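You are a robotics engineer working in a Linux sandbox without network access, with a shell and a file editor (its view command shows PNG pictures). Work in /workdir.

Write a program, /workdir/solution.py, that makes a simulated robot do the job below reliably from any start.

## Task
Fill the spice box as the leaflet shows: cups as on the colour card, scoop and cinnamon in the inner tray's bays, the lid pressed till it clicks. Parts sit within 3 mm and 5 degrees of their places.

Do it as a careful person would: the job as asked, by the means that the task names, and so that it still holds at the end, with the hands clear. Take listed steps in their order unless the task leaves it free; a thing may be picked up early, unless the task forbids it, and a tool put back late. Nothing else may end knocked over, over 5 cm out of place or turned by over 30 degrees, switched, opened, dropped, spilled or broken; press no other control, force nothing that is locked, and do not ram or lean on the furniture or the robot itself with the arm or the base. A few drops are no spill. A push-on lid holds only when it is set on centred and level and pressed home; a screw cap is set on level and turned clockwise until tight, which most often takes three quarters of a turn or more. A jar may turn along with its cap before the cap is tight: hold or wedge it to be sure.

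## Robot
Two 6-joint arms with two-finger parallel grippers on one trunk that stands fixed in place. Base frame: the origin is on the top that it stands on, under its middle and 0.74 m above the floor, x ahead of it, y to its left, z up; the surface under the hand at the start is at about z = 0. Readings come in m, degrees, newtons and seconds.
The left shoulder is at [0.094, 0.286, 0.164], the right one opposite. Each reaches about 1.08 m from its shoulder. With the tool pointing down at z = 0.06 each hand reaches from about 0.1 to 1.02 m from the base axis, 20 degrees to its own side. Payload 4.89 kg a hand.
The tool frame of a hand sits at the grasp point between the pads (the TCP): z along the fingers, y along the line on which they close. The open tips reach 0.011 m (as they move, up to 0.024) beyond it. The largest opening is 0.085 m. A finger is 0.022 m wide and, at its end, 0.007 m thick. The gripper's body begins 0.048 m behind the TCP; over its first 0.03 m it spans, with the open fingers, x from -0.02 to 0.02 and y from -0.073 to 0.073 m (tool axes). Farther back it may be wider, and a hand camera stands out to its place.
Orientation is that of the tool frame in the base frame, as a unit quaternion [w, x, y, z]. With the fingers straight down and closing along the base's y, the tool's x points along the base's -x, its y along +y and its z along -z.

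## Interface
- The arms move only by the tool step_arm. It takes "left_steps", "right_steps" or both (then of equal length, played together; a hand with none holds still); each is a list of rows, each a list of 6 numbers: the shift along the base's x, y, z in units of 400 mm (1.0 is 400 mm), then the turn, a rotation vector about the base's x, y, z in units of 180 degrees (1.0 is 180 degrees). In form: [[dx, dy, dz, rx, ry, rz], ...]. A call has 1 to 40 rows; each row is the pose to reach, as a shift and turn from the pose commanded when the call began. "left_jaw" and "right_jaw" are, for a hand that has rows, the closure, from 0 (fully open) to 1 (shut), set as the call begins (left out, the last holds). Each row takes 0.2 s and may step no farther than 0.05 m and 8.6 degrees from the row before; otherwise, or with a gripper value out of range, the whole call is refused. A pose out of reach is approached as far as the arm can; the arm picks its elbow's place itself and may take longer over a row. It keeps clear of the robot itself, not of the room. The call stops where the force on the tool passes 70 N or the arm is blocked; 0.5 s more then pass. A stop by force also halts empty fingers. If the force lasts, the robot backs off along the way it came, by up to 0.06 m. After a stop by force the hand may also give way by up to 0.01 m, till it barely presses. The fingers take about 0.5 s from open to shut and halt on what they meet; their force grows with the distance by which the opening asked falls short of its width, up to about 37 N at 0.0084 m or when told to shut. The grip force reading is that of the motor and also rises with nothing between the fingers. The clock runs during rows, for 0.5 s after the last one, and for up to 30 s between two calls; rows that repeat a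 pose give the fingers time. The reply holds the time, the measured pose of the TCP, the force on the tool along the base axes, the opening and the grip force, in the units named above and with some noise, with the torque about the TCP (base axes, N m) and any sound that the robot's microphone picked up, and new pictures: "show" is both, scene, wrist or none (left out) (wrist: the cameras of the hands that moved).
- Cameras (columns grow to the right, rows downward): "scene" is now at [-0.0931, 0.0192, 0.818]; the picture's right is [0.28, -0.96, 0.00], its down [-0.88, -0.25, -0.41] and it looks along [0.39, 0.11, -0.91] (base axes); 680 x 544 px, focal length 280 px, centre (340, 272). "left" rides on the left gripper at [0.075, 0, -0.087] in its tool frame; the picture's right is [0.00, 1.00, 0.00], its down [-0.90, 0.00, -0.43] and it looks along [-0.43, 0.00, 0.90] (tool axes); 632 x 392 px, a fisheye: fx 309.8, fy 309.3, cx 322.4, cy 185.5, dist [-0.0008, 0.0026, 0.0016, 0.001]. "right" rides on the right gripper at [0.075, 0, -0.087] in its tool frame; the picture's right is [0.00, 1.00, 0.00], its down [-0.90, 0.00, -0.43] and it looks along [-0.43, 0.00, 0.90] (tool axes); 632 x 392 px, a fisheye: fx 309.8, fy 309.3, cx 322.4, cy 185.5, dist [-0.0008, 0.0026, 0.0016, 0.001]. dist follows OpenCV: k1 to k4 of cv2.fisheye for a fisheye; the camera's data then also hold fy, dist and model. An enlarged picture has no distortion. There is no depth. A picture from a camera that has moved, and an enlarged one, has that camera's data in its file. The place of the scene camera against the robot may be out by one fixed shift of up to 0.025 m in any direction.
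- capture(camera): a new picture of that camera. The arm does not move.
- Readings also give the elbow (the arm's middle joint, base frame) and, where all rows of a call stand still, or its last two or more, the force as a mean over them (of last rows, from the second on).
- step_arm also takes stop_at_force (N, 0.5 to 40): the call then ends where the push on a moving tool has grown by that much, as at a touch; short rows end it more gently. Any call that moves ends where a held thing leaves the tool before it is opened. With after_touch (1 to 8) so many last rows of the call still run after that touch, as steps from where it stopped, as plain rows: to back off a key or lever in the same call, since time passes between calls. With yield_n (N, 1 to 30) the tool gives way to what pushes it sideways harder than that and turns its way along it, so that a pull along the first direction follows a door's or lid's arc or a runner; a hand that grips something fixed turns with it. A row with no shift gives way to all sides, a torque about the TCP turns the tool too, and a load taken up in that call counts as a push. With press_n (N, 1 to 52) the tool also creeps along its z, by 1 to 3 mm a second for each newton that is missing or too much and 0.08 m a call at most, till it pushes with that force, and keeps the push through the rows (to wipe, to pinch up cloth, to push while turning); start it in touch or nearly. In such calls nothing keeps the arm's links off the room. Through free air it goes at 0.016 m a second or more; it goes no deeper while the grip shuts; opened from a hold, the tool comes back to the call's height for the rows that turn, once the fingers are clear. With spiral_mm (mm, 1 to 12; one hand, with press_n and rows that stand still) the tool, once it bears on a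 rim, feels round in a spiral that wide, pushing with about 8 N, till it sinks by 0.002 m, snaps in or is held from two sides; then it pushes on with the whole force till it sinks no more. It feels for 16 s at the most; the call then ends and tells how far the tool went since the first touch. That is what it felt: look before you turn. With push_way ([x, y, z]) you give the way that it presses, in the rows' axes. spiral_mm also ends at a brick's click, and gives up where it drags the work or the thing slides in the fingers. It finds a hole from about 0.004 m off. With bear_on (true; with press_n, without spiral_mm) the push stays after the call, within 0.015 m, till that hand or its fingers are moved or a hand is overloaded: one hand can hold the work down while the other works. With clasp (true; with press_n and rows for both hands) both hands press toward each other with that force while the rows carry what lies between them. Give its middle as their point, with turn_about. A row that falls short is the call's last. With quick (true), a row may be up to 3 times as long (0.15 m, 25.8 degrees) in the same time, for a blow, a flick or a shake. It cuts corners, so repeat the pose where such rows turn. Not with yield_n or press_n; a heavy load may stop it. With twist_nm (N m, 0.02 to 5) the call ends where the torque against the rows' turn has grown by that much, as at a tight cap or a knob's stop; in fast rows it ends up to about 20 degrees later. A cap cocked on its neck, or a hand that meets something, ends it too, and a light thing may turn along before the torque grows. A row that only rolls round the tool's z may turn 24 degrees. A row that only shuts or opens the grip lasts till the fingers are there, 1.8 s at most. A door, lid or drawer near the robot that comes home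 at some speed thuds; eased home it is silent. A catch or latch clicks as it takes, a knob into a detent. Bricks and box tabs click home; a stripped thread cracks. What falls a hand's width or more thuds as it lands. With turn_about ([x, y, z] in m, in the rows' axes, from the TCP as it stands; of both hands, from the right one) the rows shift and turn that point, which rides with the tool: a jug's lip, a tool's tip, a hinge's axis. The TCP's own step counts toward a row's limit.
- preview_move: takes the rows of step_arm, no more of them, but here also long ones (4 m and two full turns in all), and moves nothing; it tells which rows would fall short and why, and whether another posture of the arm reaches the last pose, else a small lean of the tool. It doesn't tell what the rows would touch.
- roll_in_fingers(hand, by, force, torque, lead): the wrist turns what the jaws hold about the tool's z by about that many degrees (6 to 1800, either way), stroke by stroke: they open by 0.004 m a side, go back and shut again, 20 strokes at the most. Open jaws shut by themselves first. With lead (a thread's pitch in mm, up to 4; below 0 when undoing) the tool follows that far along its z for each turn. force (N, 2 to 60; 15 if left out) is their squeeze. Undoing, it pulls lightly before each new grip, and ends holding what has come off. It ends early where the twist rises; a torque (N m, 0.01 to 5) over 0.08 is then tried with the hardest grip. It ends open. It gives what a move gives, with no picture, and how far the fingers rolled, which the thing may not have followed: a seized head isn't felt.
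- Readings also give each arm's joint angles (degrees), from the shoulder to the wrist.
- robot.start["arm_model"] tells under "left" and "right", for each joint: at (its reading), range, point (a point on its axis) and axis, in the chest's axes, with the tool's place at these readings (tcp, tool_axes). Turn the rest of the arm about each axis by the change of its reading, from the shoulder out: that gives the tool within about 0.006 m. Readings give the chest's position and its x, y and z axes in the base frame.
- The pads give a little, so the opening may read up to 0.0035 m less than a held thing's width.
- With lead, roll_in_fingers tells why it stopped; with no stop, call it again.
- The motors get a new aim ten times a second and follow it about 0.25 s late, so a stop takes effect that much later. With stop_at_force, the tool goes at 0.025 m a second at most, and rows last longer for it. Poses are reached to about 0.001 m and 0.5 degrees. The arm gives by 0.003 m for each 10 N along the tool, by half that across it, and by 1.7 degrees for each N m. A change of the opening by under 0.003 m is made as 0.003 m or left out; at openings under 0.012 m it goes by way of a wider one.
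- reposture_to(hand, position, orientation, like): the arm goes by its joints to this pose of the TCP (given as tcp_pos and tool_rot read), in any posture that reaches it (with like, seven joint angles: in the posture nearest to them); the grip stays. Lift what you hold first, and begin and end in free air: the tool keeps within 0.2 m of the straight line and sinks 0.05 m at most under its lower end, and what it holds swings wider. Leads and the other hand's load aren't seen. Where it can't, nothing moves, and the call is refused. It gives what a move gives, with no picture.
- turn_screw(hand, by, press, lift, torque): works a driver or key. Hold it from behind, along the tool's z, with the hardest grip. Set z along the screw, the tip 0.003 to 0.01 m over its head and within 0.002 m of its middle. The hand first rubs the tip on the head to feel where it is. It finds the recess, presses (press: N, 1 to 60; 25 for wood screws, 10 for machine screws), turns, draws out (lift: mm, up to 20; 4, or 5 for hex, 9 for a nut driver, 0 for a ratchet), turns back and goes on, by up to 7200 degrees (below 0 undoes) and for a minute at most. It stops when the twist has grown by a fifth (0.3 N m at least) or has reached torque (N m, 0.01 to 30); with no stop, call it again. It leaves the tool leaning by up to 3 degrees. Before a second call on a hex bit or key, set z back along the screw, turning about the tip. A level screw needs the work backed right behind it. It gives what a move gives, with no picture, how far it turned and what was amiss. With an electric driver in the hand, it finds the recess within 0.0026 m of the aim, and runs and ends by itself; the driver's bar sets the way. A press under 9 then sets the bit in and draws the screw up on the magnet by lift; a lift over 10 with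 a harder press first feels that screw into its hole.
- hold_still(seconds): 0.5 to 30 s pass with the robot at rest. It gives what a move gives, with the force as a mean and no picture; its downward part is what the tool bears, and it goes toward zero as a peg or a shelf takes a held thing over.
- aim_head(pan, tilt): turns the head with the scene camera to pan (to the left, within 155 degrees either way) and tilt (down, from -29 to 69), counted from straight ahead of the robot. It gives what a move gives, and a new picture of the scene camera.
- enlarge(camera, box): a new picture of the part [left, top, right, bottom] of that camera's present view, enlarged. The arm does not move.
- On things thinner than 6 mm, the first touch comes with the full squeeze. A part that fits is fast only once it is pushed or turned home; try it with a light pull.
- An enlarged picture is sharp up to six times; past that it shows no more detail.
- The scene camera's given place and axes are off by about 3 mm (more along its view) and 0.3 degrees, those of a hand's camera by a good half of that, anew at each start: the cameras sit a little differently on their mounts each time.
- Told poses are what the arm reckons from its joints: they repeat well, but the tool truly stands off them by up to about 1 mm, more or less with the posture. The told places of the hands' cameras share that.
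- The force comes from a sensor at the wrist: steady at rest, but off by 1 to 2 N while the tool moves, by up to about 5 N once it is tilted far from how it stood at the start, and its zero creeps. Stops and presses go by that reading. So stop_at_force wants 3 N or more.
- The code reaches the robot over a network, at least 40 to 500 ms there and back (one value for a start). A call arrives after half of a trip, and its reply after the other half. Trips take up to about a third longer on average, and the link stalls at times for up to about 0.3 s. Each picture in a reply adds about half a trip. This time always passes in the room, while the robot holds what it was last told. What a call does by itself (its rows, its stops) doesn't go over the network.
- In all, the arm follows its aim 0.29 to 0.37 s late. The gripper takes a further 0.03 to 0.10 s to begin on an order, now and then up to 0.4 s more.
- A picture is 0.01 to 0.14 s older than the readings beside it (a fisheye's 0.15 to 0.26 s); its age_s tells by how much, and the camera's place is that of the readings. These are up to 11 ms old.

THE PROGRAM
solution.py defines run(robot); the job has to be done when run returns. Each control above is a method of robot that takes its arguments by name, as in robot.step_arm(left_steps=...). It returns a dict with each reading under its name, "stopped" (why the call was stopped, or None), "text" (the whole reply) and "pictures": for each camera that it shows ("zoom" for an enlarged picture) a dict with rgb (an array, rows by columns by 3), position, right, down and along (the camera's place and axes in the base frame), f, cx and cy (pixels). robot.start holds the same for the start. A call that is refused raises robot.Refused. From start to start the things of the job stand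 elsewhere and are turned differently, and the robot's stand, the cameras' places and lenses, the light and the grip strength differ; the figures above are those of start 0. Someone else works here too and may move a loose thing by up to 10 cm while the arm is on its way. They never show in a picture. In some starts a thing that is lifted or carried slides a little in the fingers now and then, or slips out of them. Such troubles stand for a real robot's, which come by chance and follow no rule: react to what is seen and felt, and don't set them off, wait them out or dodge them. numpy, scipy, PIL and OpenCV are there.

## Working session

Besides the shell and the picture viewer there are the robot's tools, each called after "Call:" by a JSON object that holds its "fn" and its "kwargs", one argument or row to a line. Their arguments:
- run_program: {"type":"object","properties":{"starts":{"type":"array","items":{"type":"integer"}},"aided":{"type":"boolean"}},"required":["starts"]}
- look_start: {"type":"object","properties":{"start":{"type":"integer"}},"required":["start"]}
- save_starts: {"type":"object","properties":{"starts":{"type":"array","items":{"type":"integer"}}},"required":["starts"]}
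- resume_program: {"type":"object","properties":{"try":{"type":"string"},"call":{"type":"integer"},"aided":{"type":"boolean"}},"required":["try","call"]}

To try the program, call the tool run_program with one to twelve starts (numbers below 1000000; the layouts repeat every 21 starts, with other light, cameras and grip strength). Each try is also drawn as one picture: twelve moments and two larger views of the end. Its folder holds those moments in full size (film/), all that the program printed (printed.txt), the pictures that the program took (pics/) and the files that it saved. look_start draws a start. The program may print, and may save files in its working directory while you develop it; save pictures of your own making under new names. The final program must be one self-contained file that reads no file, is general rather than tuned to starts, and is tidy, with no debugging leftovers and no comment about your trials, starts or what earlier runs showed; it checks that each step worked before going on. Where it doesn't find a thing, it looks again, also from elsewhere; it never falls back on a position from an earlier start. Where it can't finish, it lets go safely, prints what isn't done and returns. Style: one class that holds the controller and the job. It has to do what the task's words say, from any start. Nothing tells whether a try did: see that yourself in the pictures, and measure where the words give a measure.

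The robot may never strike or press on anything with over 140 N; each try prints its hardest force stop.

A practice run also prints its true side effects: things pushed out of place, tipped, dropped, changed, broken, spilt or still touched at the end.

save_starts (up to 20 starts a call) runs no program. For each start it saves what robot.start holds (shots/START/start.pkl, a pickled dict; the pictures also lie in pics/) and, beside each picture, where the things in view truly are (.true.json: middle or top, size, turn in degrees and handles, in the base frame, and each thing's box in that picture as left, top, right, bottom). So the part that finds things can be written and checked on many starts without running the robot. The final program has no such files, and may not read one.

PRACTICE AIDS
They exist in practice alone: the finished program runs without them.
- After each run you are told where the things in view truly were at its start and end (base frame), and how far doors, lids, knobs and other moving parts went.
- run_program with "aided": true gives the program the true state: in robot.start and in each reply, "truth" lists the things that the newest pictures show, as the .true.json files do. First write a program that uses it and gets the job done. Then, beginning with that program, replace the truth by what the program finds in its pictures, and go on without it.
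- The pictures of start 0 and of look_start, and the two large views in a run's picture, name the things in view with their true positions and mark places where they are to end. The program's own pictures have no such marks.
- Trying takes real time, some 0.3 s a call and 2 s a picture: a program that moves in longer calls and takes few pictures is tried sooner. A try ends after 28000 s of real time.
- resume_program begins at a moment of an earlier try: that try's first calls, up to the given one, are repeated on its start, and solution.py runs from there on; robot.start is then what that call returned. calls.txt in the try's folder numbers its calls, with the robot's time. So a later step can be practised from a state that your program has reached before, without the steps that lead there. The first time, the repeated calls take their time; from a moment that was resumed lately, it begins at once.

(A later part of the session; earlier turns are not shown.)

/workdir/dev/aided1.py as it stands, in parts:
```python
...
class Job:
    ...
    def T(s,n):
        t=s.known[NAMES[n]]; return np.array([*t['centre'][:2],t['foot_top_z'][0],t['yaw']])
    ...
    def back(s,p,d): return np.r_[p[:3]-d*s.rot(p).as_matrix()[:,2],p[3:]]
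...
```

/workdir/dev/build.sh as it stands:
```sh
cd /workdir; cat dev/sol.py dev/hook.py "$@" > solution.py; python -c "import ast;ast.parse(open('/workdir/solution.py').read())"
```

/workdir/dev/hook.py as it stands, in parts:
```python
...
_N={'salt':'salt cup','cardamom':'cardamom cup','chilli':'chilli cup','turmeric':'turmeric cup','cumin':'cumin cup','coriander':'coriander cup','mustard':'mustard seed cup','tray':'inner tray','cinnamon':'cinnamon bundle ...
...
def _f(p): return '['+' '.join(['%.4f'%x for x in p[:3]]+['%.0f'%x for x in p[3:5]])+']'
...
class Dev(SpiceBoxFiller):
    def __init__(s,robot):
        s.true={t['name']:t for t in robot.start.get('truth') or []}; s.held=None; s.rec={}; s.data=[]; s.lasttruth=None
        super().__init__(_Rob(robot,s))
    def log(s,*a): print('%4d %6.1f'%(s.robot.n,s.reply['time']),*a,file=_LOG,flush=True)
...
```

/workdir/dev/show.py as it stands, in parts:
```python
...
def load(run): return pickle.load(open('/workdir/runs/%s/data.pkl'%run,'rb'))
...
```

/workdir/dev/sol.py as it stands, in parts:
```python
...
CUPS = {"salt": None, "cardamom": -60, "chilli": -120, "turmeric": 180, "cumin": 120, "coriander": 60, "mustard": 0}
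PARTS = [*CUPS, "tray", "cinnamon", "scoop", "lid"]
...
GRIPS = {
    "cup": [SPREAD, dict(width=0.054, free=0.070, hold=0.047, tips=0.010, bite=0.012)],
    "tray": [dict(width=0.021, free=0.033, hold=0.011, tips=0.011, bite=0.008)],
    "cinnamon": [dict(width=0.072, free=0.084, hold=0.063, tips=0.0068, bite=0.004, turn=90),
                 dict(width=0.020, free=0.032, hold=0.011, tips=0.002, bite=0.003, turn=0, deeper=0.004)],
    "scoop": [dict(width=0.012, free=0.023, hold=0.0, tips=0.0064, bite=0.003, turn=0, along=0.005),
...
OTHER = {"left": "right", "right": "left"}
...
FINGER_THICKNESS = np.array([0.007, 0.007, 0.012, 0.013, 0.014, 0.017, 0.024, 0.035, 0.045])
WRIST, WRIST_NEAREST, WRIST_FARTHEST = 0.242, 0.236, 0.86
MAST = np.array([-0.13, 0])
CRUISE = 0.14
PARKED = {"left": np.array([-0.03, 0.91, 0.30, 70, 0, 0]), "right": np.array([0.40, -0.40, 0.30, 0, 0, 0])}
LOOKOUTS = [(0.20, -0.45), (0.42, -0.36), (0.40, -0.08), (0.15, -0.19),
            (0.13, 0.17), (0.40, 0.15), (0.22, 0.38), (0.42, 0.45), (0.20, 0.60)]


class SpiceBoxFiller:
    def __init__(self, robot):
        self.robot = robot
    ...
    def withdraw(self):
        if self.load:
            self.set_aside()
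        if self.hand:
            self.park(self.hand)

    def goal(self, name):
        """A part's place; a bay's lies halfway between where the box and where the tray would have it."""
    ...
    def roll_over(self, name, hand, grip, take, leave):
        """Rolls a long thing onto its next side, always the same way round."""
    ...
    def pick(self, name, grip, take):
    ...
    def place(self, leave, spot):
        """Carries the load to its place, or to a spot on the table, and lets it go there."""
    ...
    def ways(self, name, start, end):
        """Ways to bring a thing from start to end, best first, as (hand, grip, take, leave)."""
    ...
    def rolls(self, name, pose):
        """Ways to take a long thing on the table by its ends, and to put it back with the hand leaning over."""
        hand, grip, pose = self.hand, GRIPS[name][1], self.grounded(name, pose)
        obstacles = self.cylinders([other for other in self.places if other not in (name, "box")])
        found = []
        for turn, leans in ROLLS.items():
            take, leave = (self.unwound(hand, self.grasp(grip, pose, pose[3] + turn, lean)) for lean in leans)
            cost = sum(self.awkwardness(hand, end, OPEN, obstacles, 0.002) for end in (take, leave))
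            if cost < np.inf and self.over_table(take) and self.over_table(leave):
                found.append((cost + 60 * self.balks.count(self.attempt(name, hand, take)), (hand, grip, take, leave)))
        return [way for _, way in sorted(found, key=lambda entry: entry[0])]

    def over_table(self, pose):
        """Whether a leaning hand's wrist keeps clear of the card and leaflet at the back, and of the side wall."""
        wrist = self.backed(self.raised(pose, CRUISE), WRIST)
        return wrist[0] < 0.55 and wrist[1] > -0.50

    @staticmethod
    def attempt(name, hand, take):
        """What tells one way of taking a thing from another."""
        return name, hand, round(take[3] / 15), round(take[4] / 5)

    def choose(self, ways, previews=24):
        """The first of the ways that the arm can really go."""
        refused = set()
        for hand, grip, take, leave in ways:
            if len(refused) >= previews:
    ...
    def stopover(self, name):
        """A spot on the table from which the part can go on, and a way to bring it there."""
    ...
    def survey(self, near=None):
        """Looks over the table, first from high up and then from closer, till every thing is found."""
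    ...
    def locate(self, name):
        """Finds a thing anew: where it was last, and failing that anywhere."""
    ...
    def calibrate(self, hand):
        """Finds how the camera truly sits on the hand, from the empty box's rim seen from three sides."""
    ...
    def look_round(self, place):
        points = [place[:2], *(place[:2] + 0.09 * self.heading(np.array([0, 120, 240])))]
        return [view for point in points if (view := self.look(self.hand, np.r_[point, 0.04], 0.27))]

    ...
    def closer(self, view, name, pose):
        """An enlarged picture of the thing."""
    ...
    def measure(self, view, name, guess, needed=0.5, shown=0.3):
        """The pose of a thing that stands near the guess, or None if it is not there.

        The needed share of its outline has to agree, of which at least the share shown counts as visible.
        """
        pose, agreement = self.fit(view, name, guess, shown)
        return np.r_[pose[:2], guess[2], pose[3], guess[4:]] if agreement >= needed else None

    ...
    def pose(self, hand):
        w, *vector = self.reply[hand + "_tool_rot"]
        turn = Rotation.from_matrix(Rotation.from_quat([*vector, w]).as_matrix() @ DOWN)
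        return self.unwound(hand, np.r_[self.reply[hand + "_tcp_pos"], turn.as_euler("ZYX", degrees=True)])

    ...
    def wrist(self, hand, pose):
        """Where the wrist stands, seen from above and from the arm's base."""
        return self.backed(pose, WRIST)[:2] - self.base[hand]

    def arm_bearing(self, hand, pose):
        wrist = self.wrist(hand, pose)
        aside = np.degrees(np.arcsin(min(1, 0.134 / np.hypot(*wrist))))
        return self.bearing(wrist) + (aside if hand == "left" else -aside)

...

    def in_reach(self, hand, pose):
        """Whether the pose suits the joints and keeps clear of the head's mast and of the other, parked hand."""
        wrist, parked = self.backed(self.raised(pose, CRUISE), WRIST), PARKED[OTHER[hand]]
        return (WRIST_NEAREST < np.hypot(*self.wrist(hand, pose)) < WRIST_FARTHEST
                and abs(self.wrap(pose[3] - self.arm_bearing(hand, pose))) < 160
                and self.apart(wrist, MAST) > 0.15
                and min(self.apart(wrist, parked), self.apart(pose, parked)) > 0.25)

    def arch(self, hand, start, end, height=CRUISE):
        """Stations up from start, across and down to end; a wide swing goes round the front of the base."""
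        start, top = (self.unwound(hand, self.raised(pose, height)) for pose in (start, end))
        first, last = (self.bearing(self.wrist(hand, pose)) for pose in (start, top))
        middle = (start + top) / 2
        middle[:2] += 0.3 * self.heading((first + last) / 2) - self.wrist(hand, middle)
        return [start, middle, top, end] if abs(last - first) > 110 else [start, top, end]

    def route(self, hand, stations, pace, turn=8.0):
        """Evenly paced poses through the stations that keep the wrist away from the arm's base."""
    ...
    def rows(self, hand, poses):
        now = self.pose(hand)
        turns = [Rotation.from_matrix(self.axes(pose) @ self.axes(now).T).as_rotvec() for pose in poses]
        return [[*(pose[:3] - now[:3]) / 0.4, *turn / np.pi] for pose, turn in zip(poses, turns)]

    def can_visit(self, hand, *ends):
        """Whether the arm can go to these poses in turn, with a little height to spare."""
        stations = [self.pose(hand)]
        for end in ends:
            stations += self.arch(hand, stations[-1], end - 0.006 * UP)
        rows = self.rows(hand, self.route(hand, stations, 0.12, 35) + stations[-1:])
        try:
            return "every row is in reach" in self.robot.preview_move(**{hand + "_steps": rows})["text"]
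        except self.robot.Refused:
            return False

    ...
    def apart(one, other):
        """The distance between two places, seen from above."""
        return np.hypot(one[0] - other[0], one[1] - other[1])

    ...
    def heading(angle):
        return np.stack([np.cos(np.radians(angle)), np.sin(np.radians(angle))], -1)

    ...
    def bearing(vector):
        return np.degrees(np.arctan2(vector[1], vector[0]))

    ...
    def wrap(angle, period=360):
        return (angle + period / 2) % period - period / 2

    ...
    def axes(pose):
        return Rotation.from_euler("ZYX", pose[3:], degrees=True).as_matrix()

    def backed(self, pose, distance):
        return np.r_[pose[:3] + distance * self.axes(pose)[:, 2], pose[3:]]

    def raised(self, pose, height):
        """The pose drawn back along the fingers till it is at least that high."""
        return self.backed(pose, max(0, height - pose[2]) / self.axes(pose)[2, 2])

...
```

View /tmp/a.png

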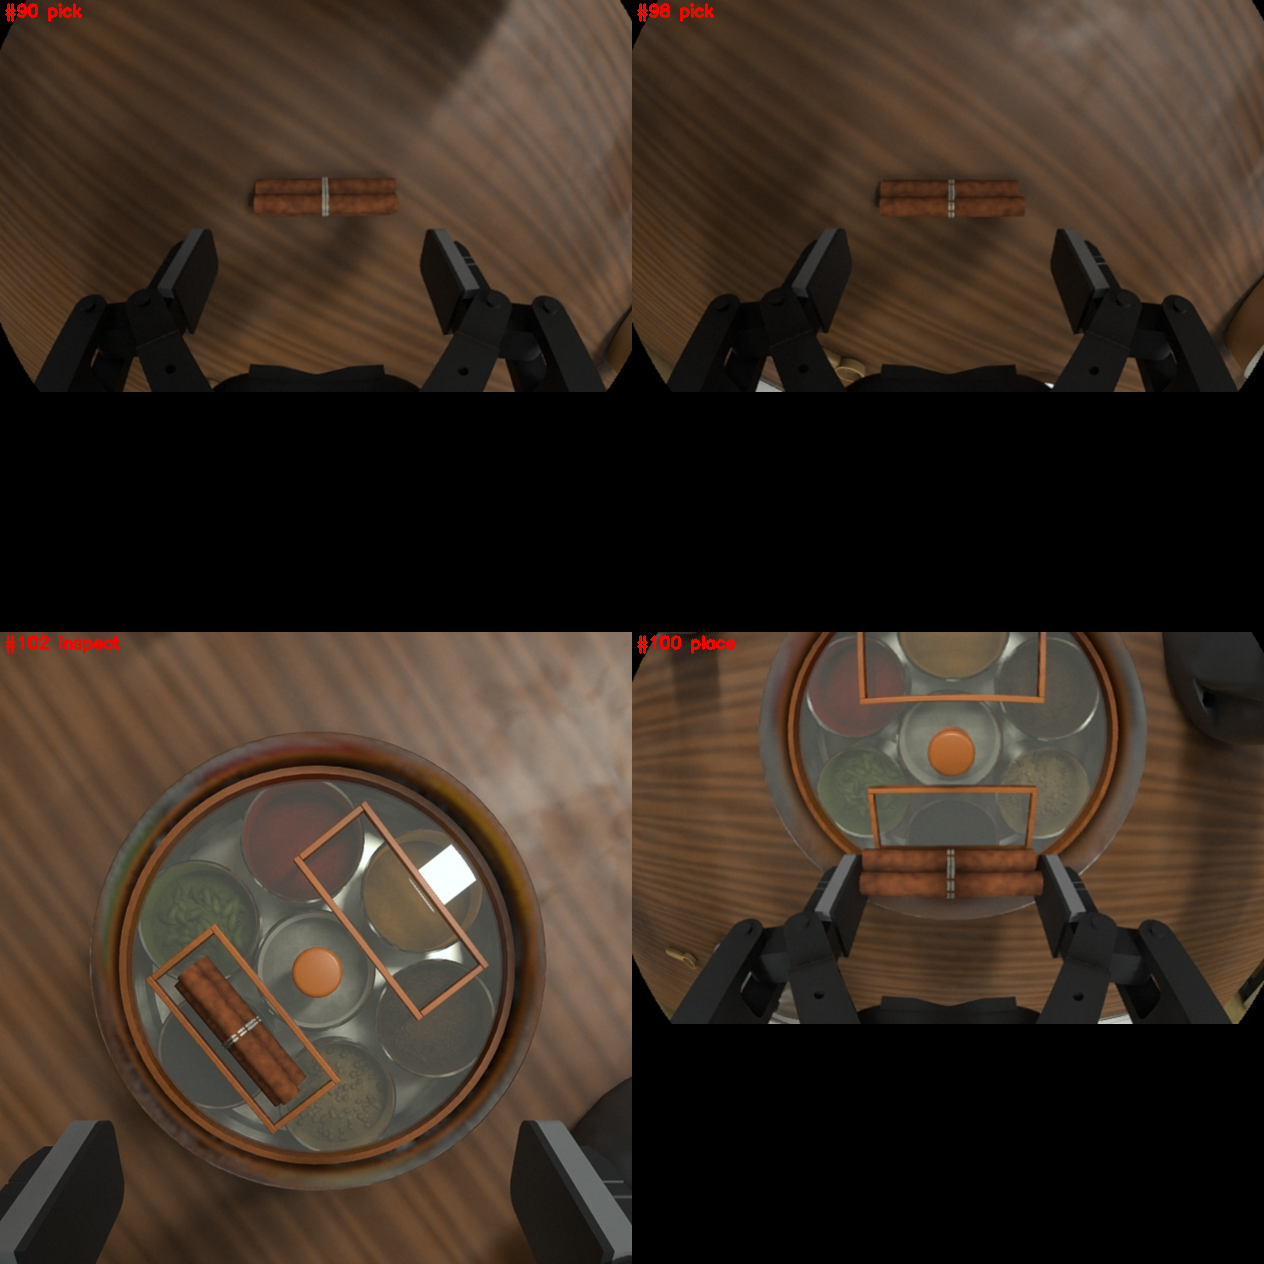

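```bash
cd /workdir; awk '$1>=400 && $1<=445' runs/032_start1023/log.txt | cut -c1-200 | grep -v "fit #"; grep -n -E "^ *(409|41[0-9]|42[0-9]|43[0-9])\b" runs/032_start1023/calls.txt | cut -c1-420 | head -40
```

```text
 400  566.2   rel seen [ -1.    0.5 -22.5] held [ -0.9   0.5 -22.5   0. ] down [ -0.4   0.3 -22.4   0. ] open [ -0.4   0.3 -22.4   0. ] track [-0.3 -0.1 -0.1]
 405  570.6   inspect tray(-0.0 0.9 0.4d) cinn(-0.5 -0.2 -0.2d)
 406  570.6   preview right hand would fall short: row 3, 4, 5, 6, 7, 8 (row 3: the arm would meet the robot's body; short by 0.014 m and 3.0 degrees; n
 407  570.6   preview right hand would fall short: row 3, 4, 5, 6, 7, 8 (row 3: the arm would meet the robot's body; short by 0.032 m and 6.0 degrees; n
 409  570.6 PICK scoop right w 0.074 [0.0424 -0.2543 0.0204 89 20]
 410  570.6   JUMP spice scoop [0.043, -0.258, 0.007] 179.0 -> [0.12, -0.235, 0.007] -180.0 tilt 0
 411  576.1   JUMP spice scoop [0.12, -0.235, 0.007] -180.0 -> [0.132, -0.232, 0.007] -180.0 tilt 0
 412  577.3   picked False w 0.0836 dz 38.6
 412  577.3 LOCATE scoop
 415  579.9   STOP stopped in row 4 (right hand): the arm was blocked (forearm on something ou [0.0389, -0.2025, 0.1927] [0.2, 0.5, -0.6] 0.084
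 425  588.8   STOP stopped in row 9 (right hand): the arm was blocked; the commanded pose is n [0.0744, -0.1962, 0.2039] [-0.1, -0.1, -0.2] 0.084
 427  592.5   STOP stopped in row 3 (right hand): the arm was blocked; the commanded pose is n [0.0444, -0.1864, 0.2057] [0.6, 0.3, 0.0] 0.084
 429  594.0   STOP stopped in row 11 (right hand): the arm was blocked (forearm on something o [0.0107, -0.1692, 0.2068] [0.5, 0.4, -0.3] 0.0836
 435  600.5   STOP stopped in row 13 (right hand): the arm was blocked; the commanded pose is  [-0.0087, -0.2455, 0.1955] [0.6, 0.4, -0.6] 0.084
 439  607.5   fallen scoop views #98 54 q 0.71 [0.1318 -0.2313 0.0016 180 1] q 0.43 [0.1775 -0.2396 0.0055 341 -4] found
 444  620.0   LOCATED scoop [0.1318 -0.2313 0.0000 180 0] roll 0  true ([0.132, -0.232, 0.007], -180.0, 0)
409:409 572.1 s preview_move
410:410 576.1 s step_arm
411:411 577.3 s hold_still
412:412 577.5 s capture
413:413 577.9 s preview_move
414:414 579.9 s step_arm
415:415 582.3 s step_arm
416:416 582.5 s preview_move
417:417 584.3 s step_arm
418:418 585.5 s hold_still
419:419 585.7 s capture
420:420 586.0 s preview_move
421:421 587.6 s step_arm
422:422 588.8 s hold_still
423:423 589.0 s capture
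424:424 589.3 s preview_move
425:425 592.5 s step_arm
426:426 592.7 s preview_move
427:427 594.0 s step_arm
428:428 594.1 s preview_move
429:429 597.1 s step_arm
430:430 597.3 s preview_move
431:431 599.4 s step_arm
432:432 600.5 s hold_still
433:433 600.7 s capture
434:434 601.0 s preview_move
435:435 604.1 s step_arm
436:436 604.3 s preview_move
437:437 606.4 s step_arm
438:438 607.5 s hold_still
439:439 607.7 s capture
```

```bash
cd /workdir; grep -H blocked runs/02[4-9]_*/log.txt runs/03*/log.txt | cut -c1-200 | awk -F: '{print $1}' | uniq -c; grep -H "blocked (" runs/02[0-9]_*/log.txt runs/03*/log.txt | cut -c1-200 | head -30; python - <<'E'
import pickle
d=pickle.load(open('shots/0/start.pkl','rb'))
import pprint; pprint.pprint(d['arm_model']['right'])
E
```

```text
      1 runs/029_start1008/log.txt
      5 runs/032_start1023/log.txt
runs/029_start1008/log.txt: 216  404.3   STOP stopped in row 10 (right hand): the arm was blocked (forearm on something o [0.462, -0.3972, 0.1391] [3.2, -0.3, -1.9] 0.0853
runs/032_start1023/log.txt: 415  579.9   STOP stopped in row 4 (right hand): the arm was blocked (forearm on something ou [0.0389, -0.2025, 0.1927] [0.2, 0.5, -0.6] 0.084
runs/032_start1023/log.txt: 429  594.0   STOP stopped in row 11 (right hand): the arm was blocked (forearm on something o [0.0107, -0.1692, 0.2068] [0.5, 0.4, -0.3] 0.0836
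{'at': [19.84, 10.9, 0.0, 83.1, 94.07, 90.01, 19.85],
 'axis': [[0.0, 0.0, 1.0],
          [-0.3393, 0.9407, 0.0],
          [0.0, 0.0, 0.0],
          [-0.3393, 0.9407, 0.0],
          [0.3393, -0.9407, 0.0],
          [-0.9407, -0.3393, -0.0013],
          [0.0013, 0.0002, -1.0]],
 'point': [[0.06, -0.42, 0.0],
           [0.0132, -0.2902, 0.0],
           [0.0132, -0.2902, 0.0],
           [0.1332, -0.3862, 0.4174],
           [0.501, -0.2535, 0.3901],
           [0.4579, -0.134, 0.3901],
           [0.5521, -0.1001, 0.2902]],
 'range': [[-170.0, 170.0],
           [-95.0, 112.0],
           [0.0, 0.0],
           [2.0, 164.0],
           [-66.0, 273.0],
           [-170.0, 170.0],
           [-175.0, 175.0]],
 'slides': [False, False, False, False, False, False, False],
 'tcp': [0.5523, -0.1, 0.1482],
 'tool_axes': [[-1.0, 0.0003, -0.0013],
               [0.0003, 1.0, 0.0002],
               [0.0013, 0.0002, -1.0]]}
```

```bash
cd /workdir; cat > dev/drill4.py <<'E'

_Dev=Dev
class Dev(_Dev):
    def run(s):
        s.hand='right'; s.places={'box':np.array([.238,.152,0,0,0,0])}
        r=s.robot; old=s.step
        def step(h,rows,*a,**o):
            ok=old(h,rows,*a,**o); p=s.pose(h); print(_f(p),'wrist',s.backed(p,WRIST)[:3].round(3),'r %.3f'%np.hypot(*s.wrist(h,p)),'elbow',s.reply['right_elbow'],s.reply['right_joint angles'][:4],(s.reply['stopped'] or '')[:130]); return ok
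        s.step=step
        print(s.reply['right_elbow'])
        s.look_round(np.array([.0424,-.2543,0,0,0,0]))
    def score(s): return ''
E
sed -i 's/super().__init__(_Rob(robot,s))/robot.start.setdefault("arm_model",pickle.load(open("\/workdir\/shots\/0\/start.pkl","rb"))["arm_model"]) if "arm_model" not in robot.start else 0; super().__init__(_Rob(robot,s))/' dev/hook.py; sh dev/build.sh dev/drill4.py
```

```text
(no output)
```

Call:
{"fn": "resume_program", "kwargs": {
  "try": "032_start1023",
  "call": 412,
  "aided": true
}}

```text
start 1023: the program ran to its end; ended at 604 s after 25 calls; force stops 0; side effects: none; picture: runs/033_start1023/film.png
truly, at the start (base frame, m): spice box middle [0.237, 0.152, 0.037], turned -91.0 degrees; salt cup middle [0.195, 0.31, 0.019], turned -118.0 degrees; turmeric cup middle [0.312, 0.522, 0.019], turned -26.0 degrees; chilli cup middle [0.196, 0.402, 0.019], turned 127.0 degrees; cardamom cup middle [0.373, 0.614, 0.019], turned -74.0 degrees; mustard seed cup middle [0.289, 0.385, 0.019], turned -152.0 degrees; coriander cup middle [0.427, 0.312, 0.019], turned 119.0 degrees; cumin cup middle [0.173, 0.51, 0.019], turned -105.0 degrees; inner tray middle [0.192, -0.095, 0.014], turned 173.0 degrees; spice scoop middle [0.043, -0.258, 0.007], turned 179.0 degrees; cinnamon bundle middle [0.283, -0.28, 0.009], turned 150.0 degrees; spice box lid middle [0.423, 0.01, 0.02], turned -90.0 degrees; colour card middle [0.632, -0.035, 0.124], turned -90.0 degrees
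truly, at the end (base frame, m): spice box middle [0.237, 0.152, 0.037], turned -91.0 degrees; salt cup middle [0.239, 0.152, 0.023], turned -164.0 degrees; turmeric cup middle [0.179, 0.153, 0.023], turned -26.0 degrees; chilli cup middle [0.207, 0.101, 0.023], turned -159.0 degrees; cardamom cup middle [0.268, 0.102, 0.023], turned -74.0 degrees; mustard seed cup middle [0.297, 0.153, 0.023], turned -153.0 degrees; coriander cup middle [0.267, 0.204, 0.023], turned 119.0 degrees; cumin cup middle [0.208, 0.204, 0.023], turned -104.0 degrees; inner tray middle [0.238, 0.153, 0.056], turned -89.0 degrees; spice scoop middle [0.132, -0.232, 0.007], turned -180.0 degrees; cinnamon bundle middle [0.28, 0.153, 0.054], turned 90.0 degrees; spice box lid middle [0.423, 0.01, 0.02], turned -90.0 degrees
[-0.032, -0.583, 0.5461]
[0.0428 -0.2105 0.1394 88 20] wrist [ 0.046 -0.128  0.367] r 0.292 elbow [-0.0299, -0.6001, 0.5379] [65.6, -28.2, 0.0, 139.1] 
[0.0382 -0.2119 0.2039 96 19] wrist [ 0.029 -0.135  0.433] r 0.287 elbow [-0.0312, -0.6309, 0.522] [68.3, -32.6, 0.0, 131.5] 
[0.1491 -0.2152 0.2034 66 19] wrist [ 0.181 -0.142  0.432] r 0.304 elbow [-0.1031, -0.549, 0.5351] [40.2, -29.3, 0.0, 130.0] 
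[0.0682 -0.2034 0.2036 120 20] wrist [ 0.026 -0.134  0.432] r 0.288 elbow [-0.0279, -0.6302, 0.5231] [69.0, -32.4, 0.0, 132.7] stopped in row 9 (right hand): the arm was blocked (forearm on something outside); the commanded pose is now the measured one
[0.0674 -0.2031 0.2032 121 20] wrist [ 0.025 -0.133  0.431] r 0.289 elbow [-0.0269, -0.6301, 0.523] [69.3, -32.3, 0.0, 132.7] stopped in row 2 (right hand): the arm was blocked (forearm on something outside); the commanded pose is now the measured one
[0.0673 -0.2028 0.2029 121 20] wrist [ 0.025 -0.133  0.431] r 0.289 elbow [-0.0269, -0.6301, 0.523] [69.4, -32.3, 0.0, 132.7] stopped in row 2 (right hand): the arm was blocked (forearm on something outside); the commanded pose is now the measured one
[0.0811 -0.1553 0.1859 15 35] wrist [ 0.216 -0.121  0.384] r 0.337 elbow [-0.0579, -0.5069, 0.5629] [39.0, -20.2, 0.0, 128.8] 
[-0.0171 -0.2545 0.1933 104 28] wrist [-0.046 -0.143  0.406] r 0.297 elbow [0.0311, -0.626, 0.5351] [84.0, -29.2, 0.0, 131.5] stopped in row 14 (right hand): the arm was blocked; the commanded pose is now the measured one
[-0.0100 -0.2465 0.1852 95 35] wrist [-0.023 -0.109  0.384] r 0.322 elbow [0.0261, -0.5811, 0.556] [80.4, -22.7, 0.0, 130.0] 
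END  {}
```

```bash
cd /workdir; python - <<'E'
s=open('dev/sol.py').read()
s=s.replace('''WRIST, WRIST_NEAREST, WRIST_FARTHEST = 0.242, 0.236, 0.86
MAST = np.array([-0.13, 0])
''','''WRIST, WRIST_NEAREST, WRIST_FARTHEST = 0.242, 0.236, 0.86
SHOULDER_HEIGHT, UPPER_ARM, FOREARM, WRIST_AHEAD, WRIST_ASIDE = 0.164, 0.425, 0.392, 0.100, 0.134
MAST = np.array([-0.13, 0])
RIGHTMOST = -0.612
''')
s=s.replace("np.arcsin(min(1, 0.134 / np.hypot(*wrist)))","np.arcsin(min(1, WRIST_ASIDE / np.hypot(*wrist)))")
old=s[s.index("    def in_reach(self, hand, pose):"):s.index("    def arch(")]
new='''    def forearm(self, hand, pose):
        """Where the two ends of the forearm stand, seen from above."""
        out, up = self.heading(self.arm_bearing(hand, pose)), self.axes(pose)[:, 2]
        wrist = np.array([self.wrist(hand, pose) @ out, self.backed(pose, WRIST)[2] - SHOULDER_HEIGHT])
        end = wrist - WRIST_AHEAD * self.heading(self.bearing([up[:2] @ out, up[2]]) - 90)
        span = np.hypot(*end)
        bend = np.arccos(np.clip((UPPER_ARM ** 2 + span ** 2 - FOREARM ** 2) / (2 * UPPER_ARM * span), -1, 1))
        return self.base[hand] + np.outer([UPPER_ARM * np.cos(np.radians(self.bearing(end)) + bend), end[0]], out)

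    def in_reach(self, hand, pose):
        """Whether the pose suits the joints and keeps clear of the side wall, the head's mast and the other hand."""
        high, parked = self.raised(pose, CRUISE), PARKED[OTHER[hand]]
        wrist = self.backed(high, WRIST)
        return (WRIST_NEAREST < np.hypot(*self.wrist(hand, pose)) < WRIST_FARTHEST
                and abs(self.wrap(pose[3] - self.arm_bearing(hand, pose))) < 160
                and self.apart(wrist, MAST) > 0.15
                and min(self.apart(wrist, parked), self.apart(pose, parked)) > 0.25
                and self.forearm(hand, high)[:, 1].min() > RIGHTMOST)

'''
s=s.replace(old,new)
open('dev/sol.py','w').write(s)
E
cat > dev/t_wall.py <<'E'
import sys,pickle,json,numpy as np,glob
sys.path.insert(0,'/workdir/dev'); import sol
from sol import *
class R: start=pickle.load(open('/workdir/shots/0/start.pkl','rb'))
s=SpiceBoxFiller(R)
for p in ([0.0428,-0.2105,0.1394,88,20,0],[0.0382,-0.2119,0.2039,96,19,0],[-0.0171,-0.2545,0.1933,104,28,0],[0.0811,-0.1553,0.1859,15,35,0]): print(s.forearm('right',np.array(p)).round(3).tolist())
rng=np.random.default_rng(0); P=[]
while len(P)<600:
    look=rng.random()<.5
    p=np.array([rng.uniform(-.02,.55),rng.uniform(-.55,.2),rng.uniform(.17,.34) if look else rng.uniform(.02,.08),0,rng.uniform(10,43) if look else rng.choice([0,0,10,20,30,40]),0]); p[3]=s.bearing(p[:2]-s.base['right'])+rng.uniform(-100,100)
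    if s.in_reach('right',p) and (s.forearm('right',s.raised(p,CRUISE))[:,1].min()<-.57 or rng.random()<.15): P.append(p)
P+= [PARKED['right']]*60
out=[]
for k in range(1500):
    a,b=(P[i] for i in rng.integers(len(P),size=2))
    r=s.route('right',[a,*s.arch('right',a,b)],.04)
    if r: f=np.array([s.forearm('right',q)[:,1] for q in r]); out.append((f.min(),f.min(0).argmin(),a,b))
out.sort(key=lambda t:t[0]); m=np.array([o[0] for o in out]); print(np.percentile(m,[0,.5,1,2,5,10,20]).round(3))
for o in out[:12]: print('%.3f'%o[0],o[1],o[2].round(2),o[3].round(2))
E
python dev/t_wall.py
```

```text
[[-0.023, -0.603], [0.128, -0.27]]
[[-0.024, -0.632], [0.119, -0.272]]
[[0.037, -0.629], [0.079, -0.248]]
[[-0.052, -0.512], [0.235, -0.276]]
[-0.648 -0.626 -0.615 -0.612 -0.609 -0.603 -0.591]
-0.648 0 [ 0.45 -0.33  0.2  78.52 24.11  0.  ] [-0.0000e+00 -1.7000e-01  2.1000e-01  1.7616e+02  3.2590e+01  0.0000e+00]
-0.640 1 [ 0.4  -0.45  0.33 23.27 26.89  0.  ] [ 2.700e-01 -4.600e-01  6.000e-02 -1.054e+02  4.000e+01  0.000e+00]
-0.640 1 [ 4.6e-01 -5.3e-01  7.0e-02  7.7e+01  0.0e+00  0.0e+00] [ 2.700e-01 -4.600e-01  6.000e-02 -1.054e+02  4.000e+01  0.000e+00]
-0.639 0 [ 0.17 -0.54  0.06 14.82 30.    0.  ] [-0.0000e+00 -1.7000e-01  2.1000e-01  1.7616e+02  3.2590e+01  0.0000e+00]
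-0.631 1 [ 2.700e-01 -4.600e-01  6.000e-02 -1.054e+02  4.000e+01  0.000e+00] [  0.5   -0.37   0.25 -48.73  38.15   0.  ]
-0.628 0 [ 0.33 -0.42  0.24 -8.84 42.89  0.  ] [-1.0000e-02 -1.7000e-01  1.9000e-01  1.8632e+02  3.5160e+01  0.0000e+00]
-0.626 0 [ 0.4 -0.4  0.3  0.   0.   0. ] [ 7.0000e-02 -1.8000e-01  1.7000e-01  1.4703e+02  2.5610e+01  0.0000e+00]
-0.626 0 [ 0.4 -0.4  0.3  0.   0.   0. ] [ 7.0000e-02 -1.8000e-01  1.7000e-01  1.4703e+02  2.5610e+01  0.0000e+00]
-0.625 0 [ 0.4 -0.4  0.3  0.   0.   0. ] [-1.0000e-02 -1.7000e-01  1.9000e-01  1.8632e+02  3.5160e+01  0.0000e+00]
-0.622 1 [ 4.200e-01 -5.100e-01  7.000e-02 -7.843e+01  1.000e+01  0.000e+00] [ 0.4  -0.5   0.03 -2.57 30.    0.  ]
-0.618 0 [ 2.0000e-02 -2.2000e-01  2.8000e-01  1.0211e+02  3.0630e+01  0.0000e+00] [ 0.4 -0.4  0.3  0.   0.   0. ]
-0.617 1 [  0.2   -0.54   0.31 -94.11  34.76   0.  ] [ 0.54 -0.53  0.03 13.83  0.    0.  ]
```

```bash
cd /workdir; python - <<'E'
s=open('dev/sol.py').read()
s=s.replace('''SHOULDER_HEIGHT, UPPER_ARM, FOREARM, WRIST_AHEAD, WRIST_ASIDE = 0.164, 0.425, 0.392, 0.100, 0.134
MAST = np.array([-0.13, 0])
RIGHTMOST = -0.612
''','''WRIST_AHEAD, WRIST_ASIDE = 0.100, 0.134
SHOULDER_HEIGHT, UPPER_ARM, FOREARM, ARM_RADIUS = 0.164, 0.425, 0.392, 0.06
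MAST, SIDE_WALL = np.array([-0.13, 0]), -0.69
''')
s=s.replace('''    def forearm(self, hand, pose):
        """Where the two ends of the forearm stand, seen from above."""''','''    def wall_gap(self, hand, pose):
        """How far the forearm, at its elbow or at its other end, keeps from the wall on the right."""''')
s=s.replace('''        return self.base[hand] + np.outer([UPPER_ARM * np.cos(np.radians(self.bearing(end)) + bend), end[0]], out)
''','''        elbow = UPPER_ARM * np.cos(np.radians(self.bearing(end)) + bend)
        return self.base[hand][1] + min(elbow * out[1], end[0] * out[1]) - ARM_RADIUS - SIDE_WALL
''')
s=s.replace("and self.forearm(hand, high)[:, 1].min() > RIGHTMOST)","and self.wall_gap(hand, high) > 0.018)")
s=s.replace('''        rows = self.rows(hand, self.route(hand, stations, 0.12, 35) + stations[-1:])
        try:
            return "every row is in reach" in self.robot.preview_move(**{hand + "_steps": rows})["text"]
''','''        poses = self.route(hand, stations, 0.12, 35) + stations[-1:]
        if min(self.wall_gap(hand, pose) for pose in poses) < 0.008:
            return False
        try:
            return "every row is in reach" in self.robot.preview_move(**{hand + "_steps": self.rows(hand, poses)})["text"]
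''')
s=s.replace('''            return "every row is in reach" in self.robot.preview_move(**{hand + "_steps": self.rows(hand, poses)})["text"]
        except self.robot.Refused:
            return False
''','''            preview = self.robot.preview_move(**{hand + "_steps": self.rows(hand, poses)})
        except self.robot.Refused:
            return False
        return "every row is in reach" in preview["text"]
''')
s=s.replace('''            if cost < np.inf and self.over_table(take) and self.over_table(leave):
''','''            if cost < np.inf and all(self.backed(self.raised(end, CRUISE), WRIST)[0] < BACK for end in (take, leave)):
''')
old=s[s.index("    def over_table(self, pose):"):s.index("    @staticmethod\n    def attempt(")]
s=s.replace(old,'')
s=s.replace('''MAST, SIDE_WALL = np.array([-0.13, 0]), -0.69
''','')
s=s.replace('''            (0.13, 0.17), (0.40, 0.15), (0.22, 0.38), (0.42, 0.45), (0.20, 0.60)]
''','''            (0.13, 0.17), (0.40, 0.15), (0.22, 0.38), (0.42, 0.45), (0.20, 0.60)]

# What the arms keep clear of: the head's mast, the wall on the right, and the card and leaflet at the back.
MAST, SIDE_WALL, BACK = np.array([-0.13, 0]), -0.69, 0.55
''')
open('dev/sol.py','w').write(s)
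E
awk 'length>120' dev/sol.py; ls shots/0/pics; cat > dev/t_wall2.py <<'E'
import sys,pickle,json,numpy as np,glob
sys.path.insert(0,'/workdir/dev'); import sol
from sol import *
N={'salt':'salt cup','cardamom':'cardamom cup','chilli':'chilli cup','turmeric':'turmeric cup','cumin':'cumin cup','coriander':'coriander cup','mustard':'mustard seed cup','tray':'inner tray','cinnamon':'cinnamon bundle','scoop':'spice scoop','lid':'spice box lid','box':'spice box'}
class R: start=pickle.load(open('/workdir/shots/0/start.pkl','rb'))
for L in range(20):
    s=SpiceBoxFiller(R); s.hand='right'; T={}
    for f in glob.glob('/workdir/shots/%d/pics/*.true.json'%L):
        j=json.load(open(f)); 
        for t in (j if isinstance(j,list) else j.get('things',[])): T[t['name']]=t
    s.places={n:np.array([*T[m]['centre'][:2],0,T[m]['yaw'],0,0]) for n,m in N.items() if m in T}
    o=[]
    for n in PARTS:
        if n not in s.places: o.append(n+'?'); continue
        if n not in CUPS:
            c=[]
            for W in (-9,-.69):
                sol.SIDE_WALL=W; w=s.ways(n,s.places[n],s.goal(n)); c.append((len(w),w and (w[0][0],*w[0][2].round(3))))
            o.append('%s %d/%d%s'%(n[:4],c[1][0],c[0][0],'' if c[0][1]==c[1][1] else ' CHANGED'))
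        s.places[n]=s.goal(n)
    print(L,*o,flush=True)
E
python dev/t_wall2.py
```

```text
000_left.json
000_left.png
000_left.true.json
000_right.json
000_right.png
000_right.true.json
000_scene.json
000_scene.png
000_scene.true.json
0 tray 573/583 cinn 48/48 scoo 18/18 lid 8199/8199
1 tray 543/543 cinn 16/16 scoo 13/13 lid 6806/6806
2 tray 604/610 cinn 36/36 scoo 5/5 lid 7755/7755
3 tray 615/623 cinn 18/18 scoo 2/2 lid 7401/7401
4 tray 580/584 cinn 36/36 scoo 7/7 lid 7783/7783
5 tray 348/350 cinn 16/16 scoo 6/6 lid 7810/7810
6 tray 252/252 cinn 30/36 scoo 7/7 lid 6953/6953
7 tray 352/352 cinn 58/58 scoo 16/16 lid 7984/7984
8 tray 241/247 cinn 36/36 scoo 3/3 lid 7371/7371
9 turmeric? tray 79/90 CHANGED cinn 30/36 scoo 5/8 lid 6930/6930
10 tray 272/276 cinn 33/34 scoo 18/18 lid 6639/6639
11 tray 610/616 cinn 36/36 scoo 4/4 lid 8090/8090
12 tray 577/587 cinn 14/14 scoo 13/13 lid 8118/8118
13 tray 294/304 cinn 18/18 scoo 18/18 lid 8118/8118
14 turmeric? tray 637/640 cinn 24/24 scoo 2/2 lid 7847/7847
15 tray 594/600 cinn 22/22 scoo 2/2 lid 7966/7966
16 tray 284/284 cinn 10/10 scoo 5/5 lid 6989/6989
17 tray 629/629 cinn 34/36 scoo 17/17 lid 7827/7827
18 mustard? tray 292/338 cinn 20/20 scoo 14/16 lid 6918/6918
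19 tray 129/133 cinn 8/14 scoo 18/18 lid 4312/4312
```

```bash
cd /workdir; grep -H "^END" runs/02[0-9]_*/printed.txt runs/03*/printed.txt | grep -E "T[0-9]" | cut -c1-150; echo; grep -H "^END [0-9]" runs/02[0-9]_*/printed.txt runs/03*/printed.txt | cut -d_ -f1 | uniq -c; grep -l "TILT 1[12][0-9]" runs/*/log.txt
```

```text
runs/024_start25/printed.txt:END 1.4 0.5 0.5 1.0 0.5 0.5 1.4 1.4/0 0.8/-1 2.4/0 133.1T27 {'cori': 3}
runs/024_start47/printed.txt:END 0.0 1.0 0.5 1.0 1.2 1.5 1.0 0.0/0 1.0/0 0.2/0 131.7T27 {'card': 4, 'cinn': 3}
runs/024_start49/printed.txt:END 2.2 1.2 1.0 1.0 1.0 1.9 1.4 2.2/0 68.9/13T24 281.2/55 263.1 {'cumi': 4, 'tray': 4}
runs/024_start50/printed.txt:END 1.0 0.5 1.8 1.0 1.2 0.5 0.0 1.0/0 1.0/0 85.8/47T72 289.0 {}
runs/024_start55/printed.txt:END 1.0 0.5 0.5 1.0 1.5 0.5 2.2 1.0/0 46.2/2T26 427.8/-155 211.3 {}
runs/024_start57/printed.txt:END 0.0 1.2 0.5 2.2 0.5 0.5 1.4 2.0/0 3.9/0T118 1.6/0 181.2T23 {'cinn': 3, 'scoo': 3}
runs/024_start58/printed.txt:END 1.4 1.2 1.8 1.0 0.5 1.2 1.0 2.0/0 94.3/-76T118 438.4/113 255.2 {}
runs/026_start47/printed.txt:END 1.0 1.2 0.5 1.0 1.8 0.5 0.0 1.0/0 1.0/0 187.6/-23T179 312.5 {'cinn': 3}
runs/026_start49/printed.txt:END 0.0 0.5 0.5 0.0 1.2 0.5 2.0 1.4/0 66.8/6T26 280.2/55 262.7 {'tray': 6, 'cinn': 5}
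runs/026_start55/printed.txt:END 1.0 1.2 0.5 1.0 1.0 0.5 2.0 1.0/0 43.6/-5T4 427.8/-155 211.3 {'cinn': 3}
runs/026_start58/printed.txt:END 1.0 1.0 1.0 1.0 0.5 1.2 1.4 2.2/0 2.0/0T118 3.2/0 0.0 {'scoo': 3, 'lid': 4}
runs/026_start59/printed.txt:END 1.0 1.2 1.2 2.2 1.0 2.4 1.0 1.0/0 0.8/-1 127.6/-75T72 308.4 {'must': 3}
runs/027_start25/printed.txt:END 1.4 0.5 1.0 1.0 1.0 1.0 1.0 2.8/0 1.8/0T118 2.2/0 0.0 | cinn r49 T117 z56; cinn r45 T118 z52; scoo r43 T4 z54; scoo r
runs/027_start42/printed.txt:END 1.4 1.0 1.0 0.0 1.0 1.9 1.0 1.4/0 2.1/0 1.0/-1 0.0 | cinn r63 T28 z70; cinn r44 T5 z57; scoo r38 T5 z55 {'scoo': 3}
runs/027_start44/printed.txt:END 0.0 0.5 1.5 0.0 0.5 1.0 0.0 2.0/0 0.2/0 1.2/-1 0.0 | cinn r42 T0 z54; scoo r61 T29 z65; scoo r41 T4 z54 {}
runs/027_start45/printed.txt:END 2.2 0.5 1.5 1.4 1.8 1.9 2.0 1.4/0 1.3/0 2.4/0 0.0 | cinn r59 T7 z59; cinn r51 T8 z59; scoo r44 T5 z55; scoo r54 T0 z5
runs/027_start49/printed.txt:END 1.0 0.5 2.0 0.0 1.2 0.5 1.4 1.0/0 1.8/0T118 0.2/0 0.0 | cinn r45 T22 z56; cinn r52 T118 z56; scoo r59 T3 z57; scoo r4
runs/027_start55/printed.txt:END 1.0 1.8 1.0 1.0 0.5 1.0 1.0 1.0/0 0.8/0 0.2/0 0.0 | cinn r43 T0 z54; scoo r40 T8 z57; scoo r47 T4 z54 {}
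runs/027_start57/printed.txt:END 1.0 0.5 0.5 1.4 1.0 1.0 1.0 1.4/0 27.0/1T24 437.2/-91 234.0 | cinn r44 T5 z57; cinn r69 T24 z59 {}
runs/027_start58/printed.txt:END 1.0 2.5 1.8 1.0 1.2 1.8 2.2 2.2/0 2.7/0 150.6/27T179 251.5 | cinn r47 T5 z58; cinn r55 T8 z59; scoo r49 T7 z56 {'cori
runs/028_start1012/printed.txt:END 0.0 1.0 1.5 1.0 0.5 0.5 0.0 1.4/0 1.3/0 357.5/175T72 240.7 {}
runs/032_start1009/printed.txt:END 2.2 0.5 1.5 0.0 1.2 1.0 1.0 0.0/0 2.8/1T118 1.6/0 0.0 {'scoo': 3}

     12 runs/023
     12 runs/024
     12 runs/026
      8 runs/027
     12 runs/028
     11 runs/032
runs/024_start57/log.txt
runs/024_start58/log.txt
runs/025_start12/log.txt
runs/025_start3/log.txt
runs/025_start4/log.txt
runs/026_start58/log.txt
runs/027_start25/log.txt
runs/027_start49/log.txt
runs/032_start1009/log.txt
```

```bash
cd /workdir; cat > dev/drill5.py <<'E'

# ---- dev: close looks at the cinnamon, rolled from face to face
_Dev=Dev
class Dev(_Dev):
    def close(s,n):
        p=s.places[n]
        for yaw in (0,):
            v=s.look(s.hand,p[:3],0.2)
            if v: c=s.closer(v,n,p); s.measure(c,n,p); print('view',c['id'],s.true[_N[n]]['centre'],s.true[_N[n]]['yaw'],s.true[_N[n]]['tilt'],_f(p))
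    def run(s):
        n='cinnamon'; s.survey(); s.calibrate('right'); s.close(n)
        GRIPS[n].reverse()
        try:
            for k in range(3):
                way=s.choose(s.rolls(n,s.places[n]))
                if not way:
                    s.upturned.add(n); spot,(h,g,take,leave)=s.stopover(n); s.upturned.clear(); s.pick(n,g,take) and s.place(leave,spot); s.locate(n); way=s.choose(s.rolls(n,s.places[n]))
                if way: s.roll_over(n,*way); s.close(n)
        except RuntimeError as e: print('FAIL',e)
        s.withdraw()
    def score(s): return ''
E
sh dev/build.sh dev/drill5.py
```

```text
(no output)
```

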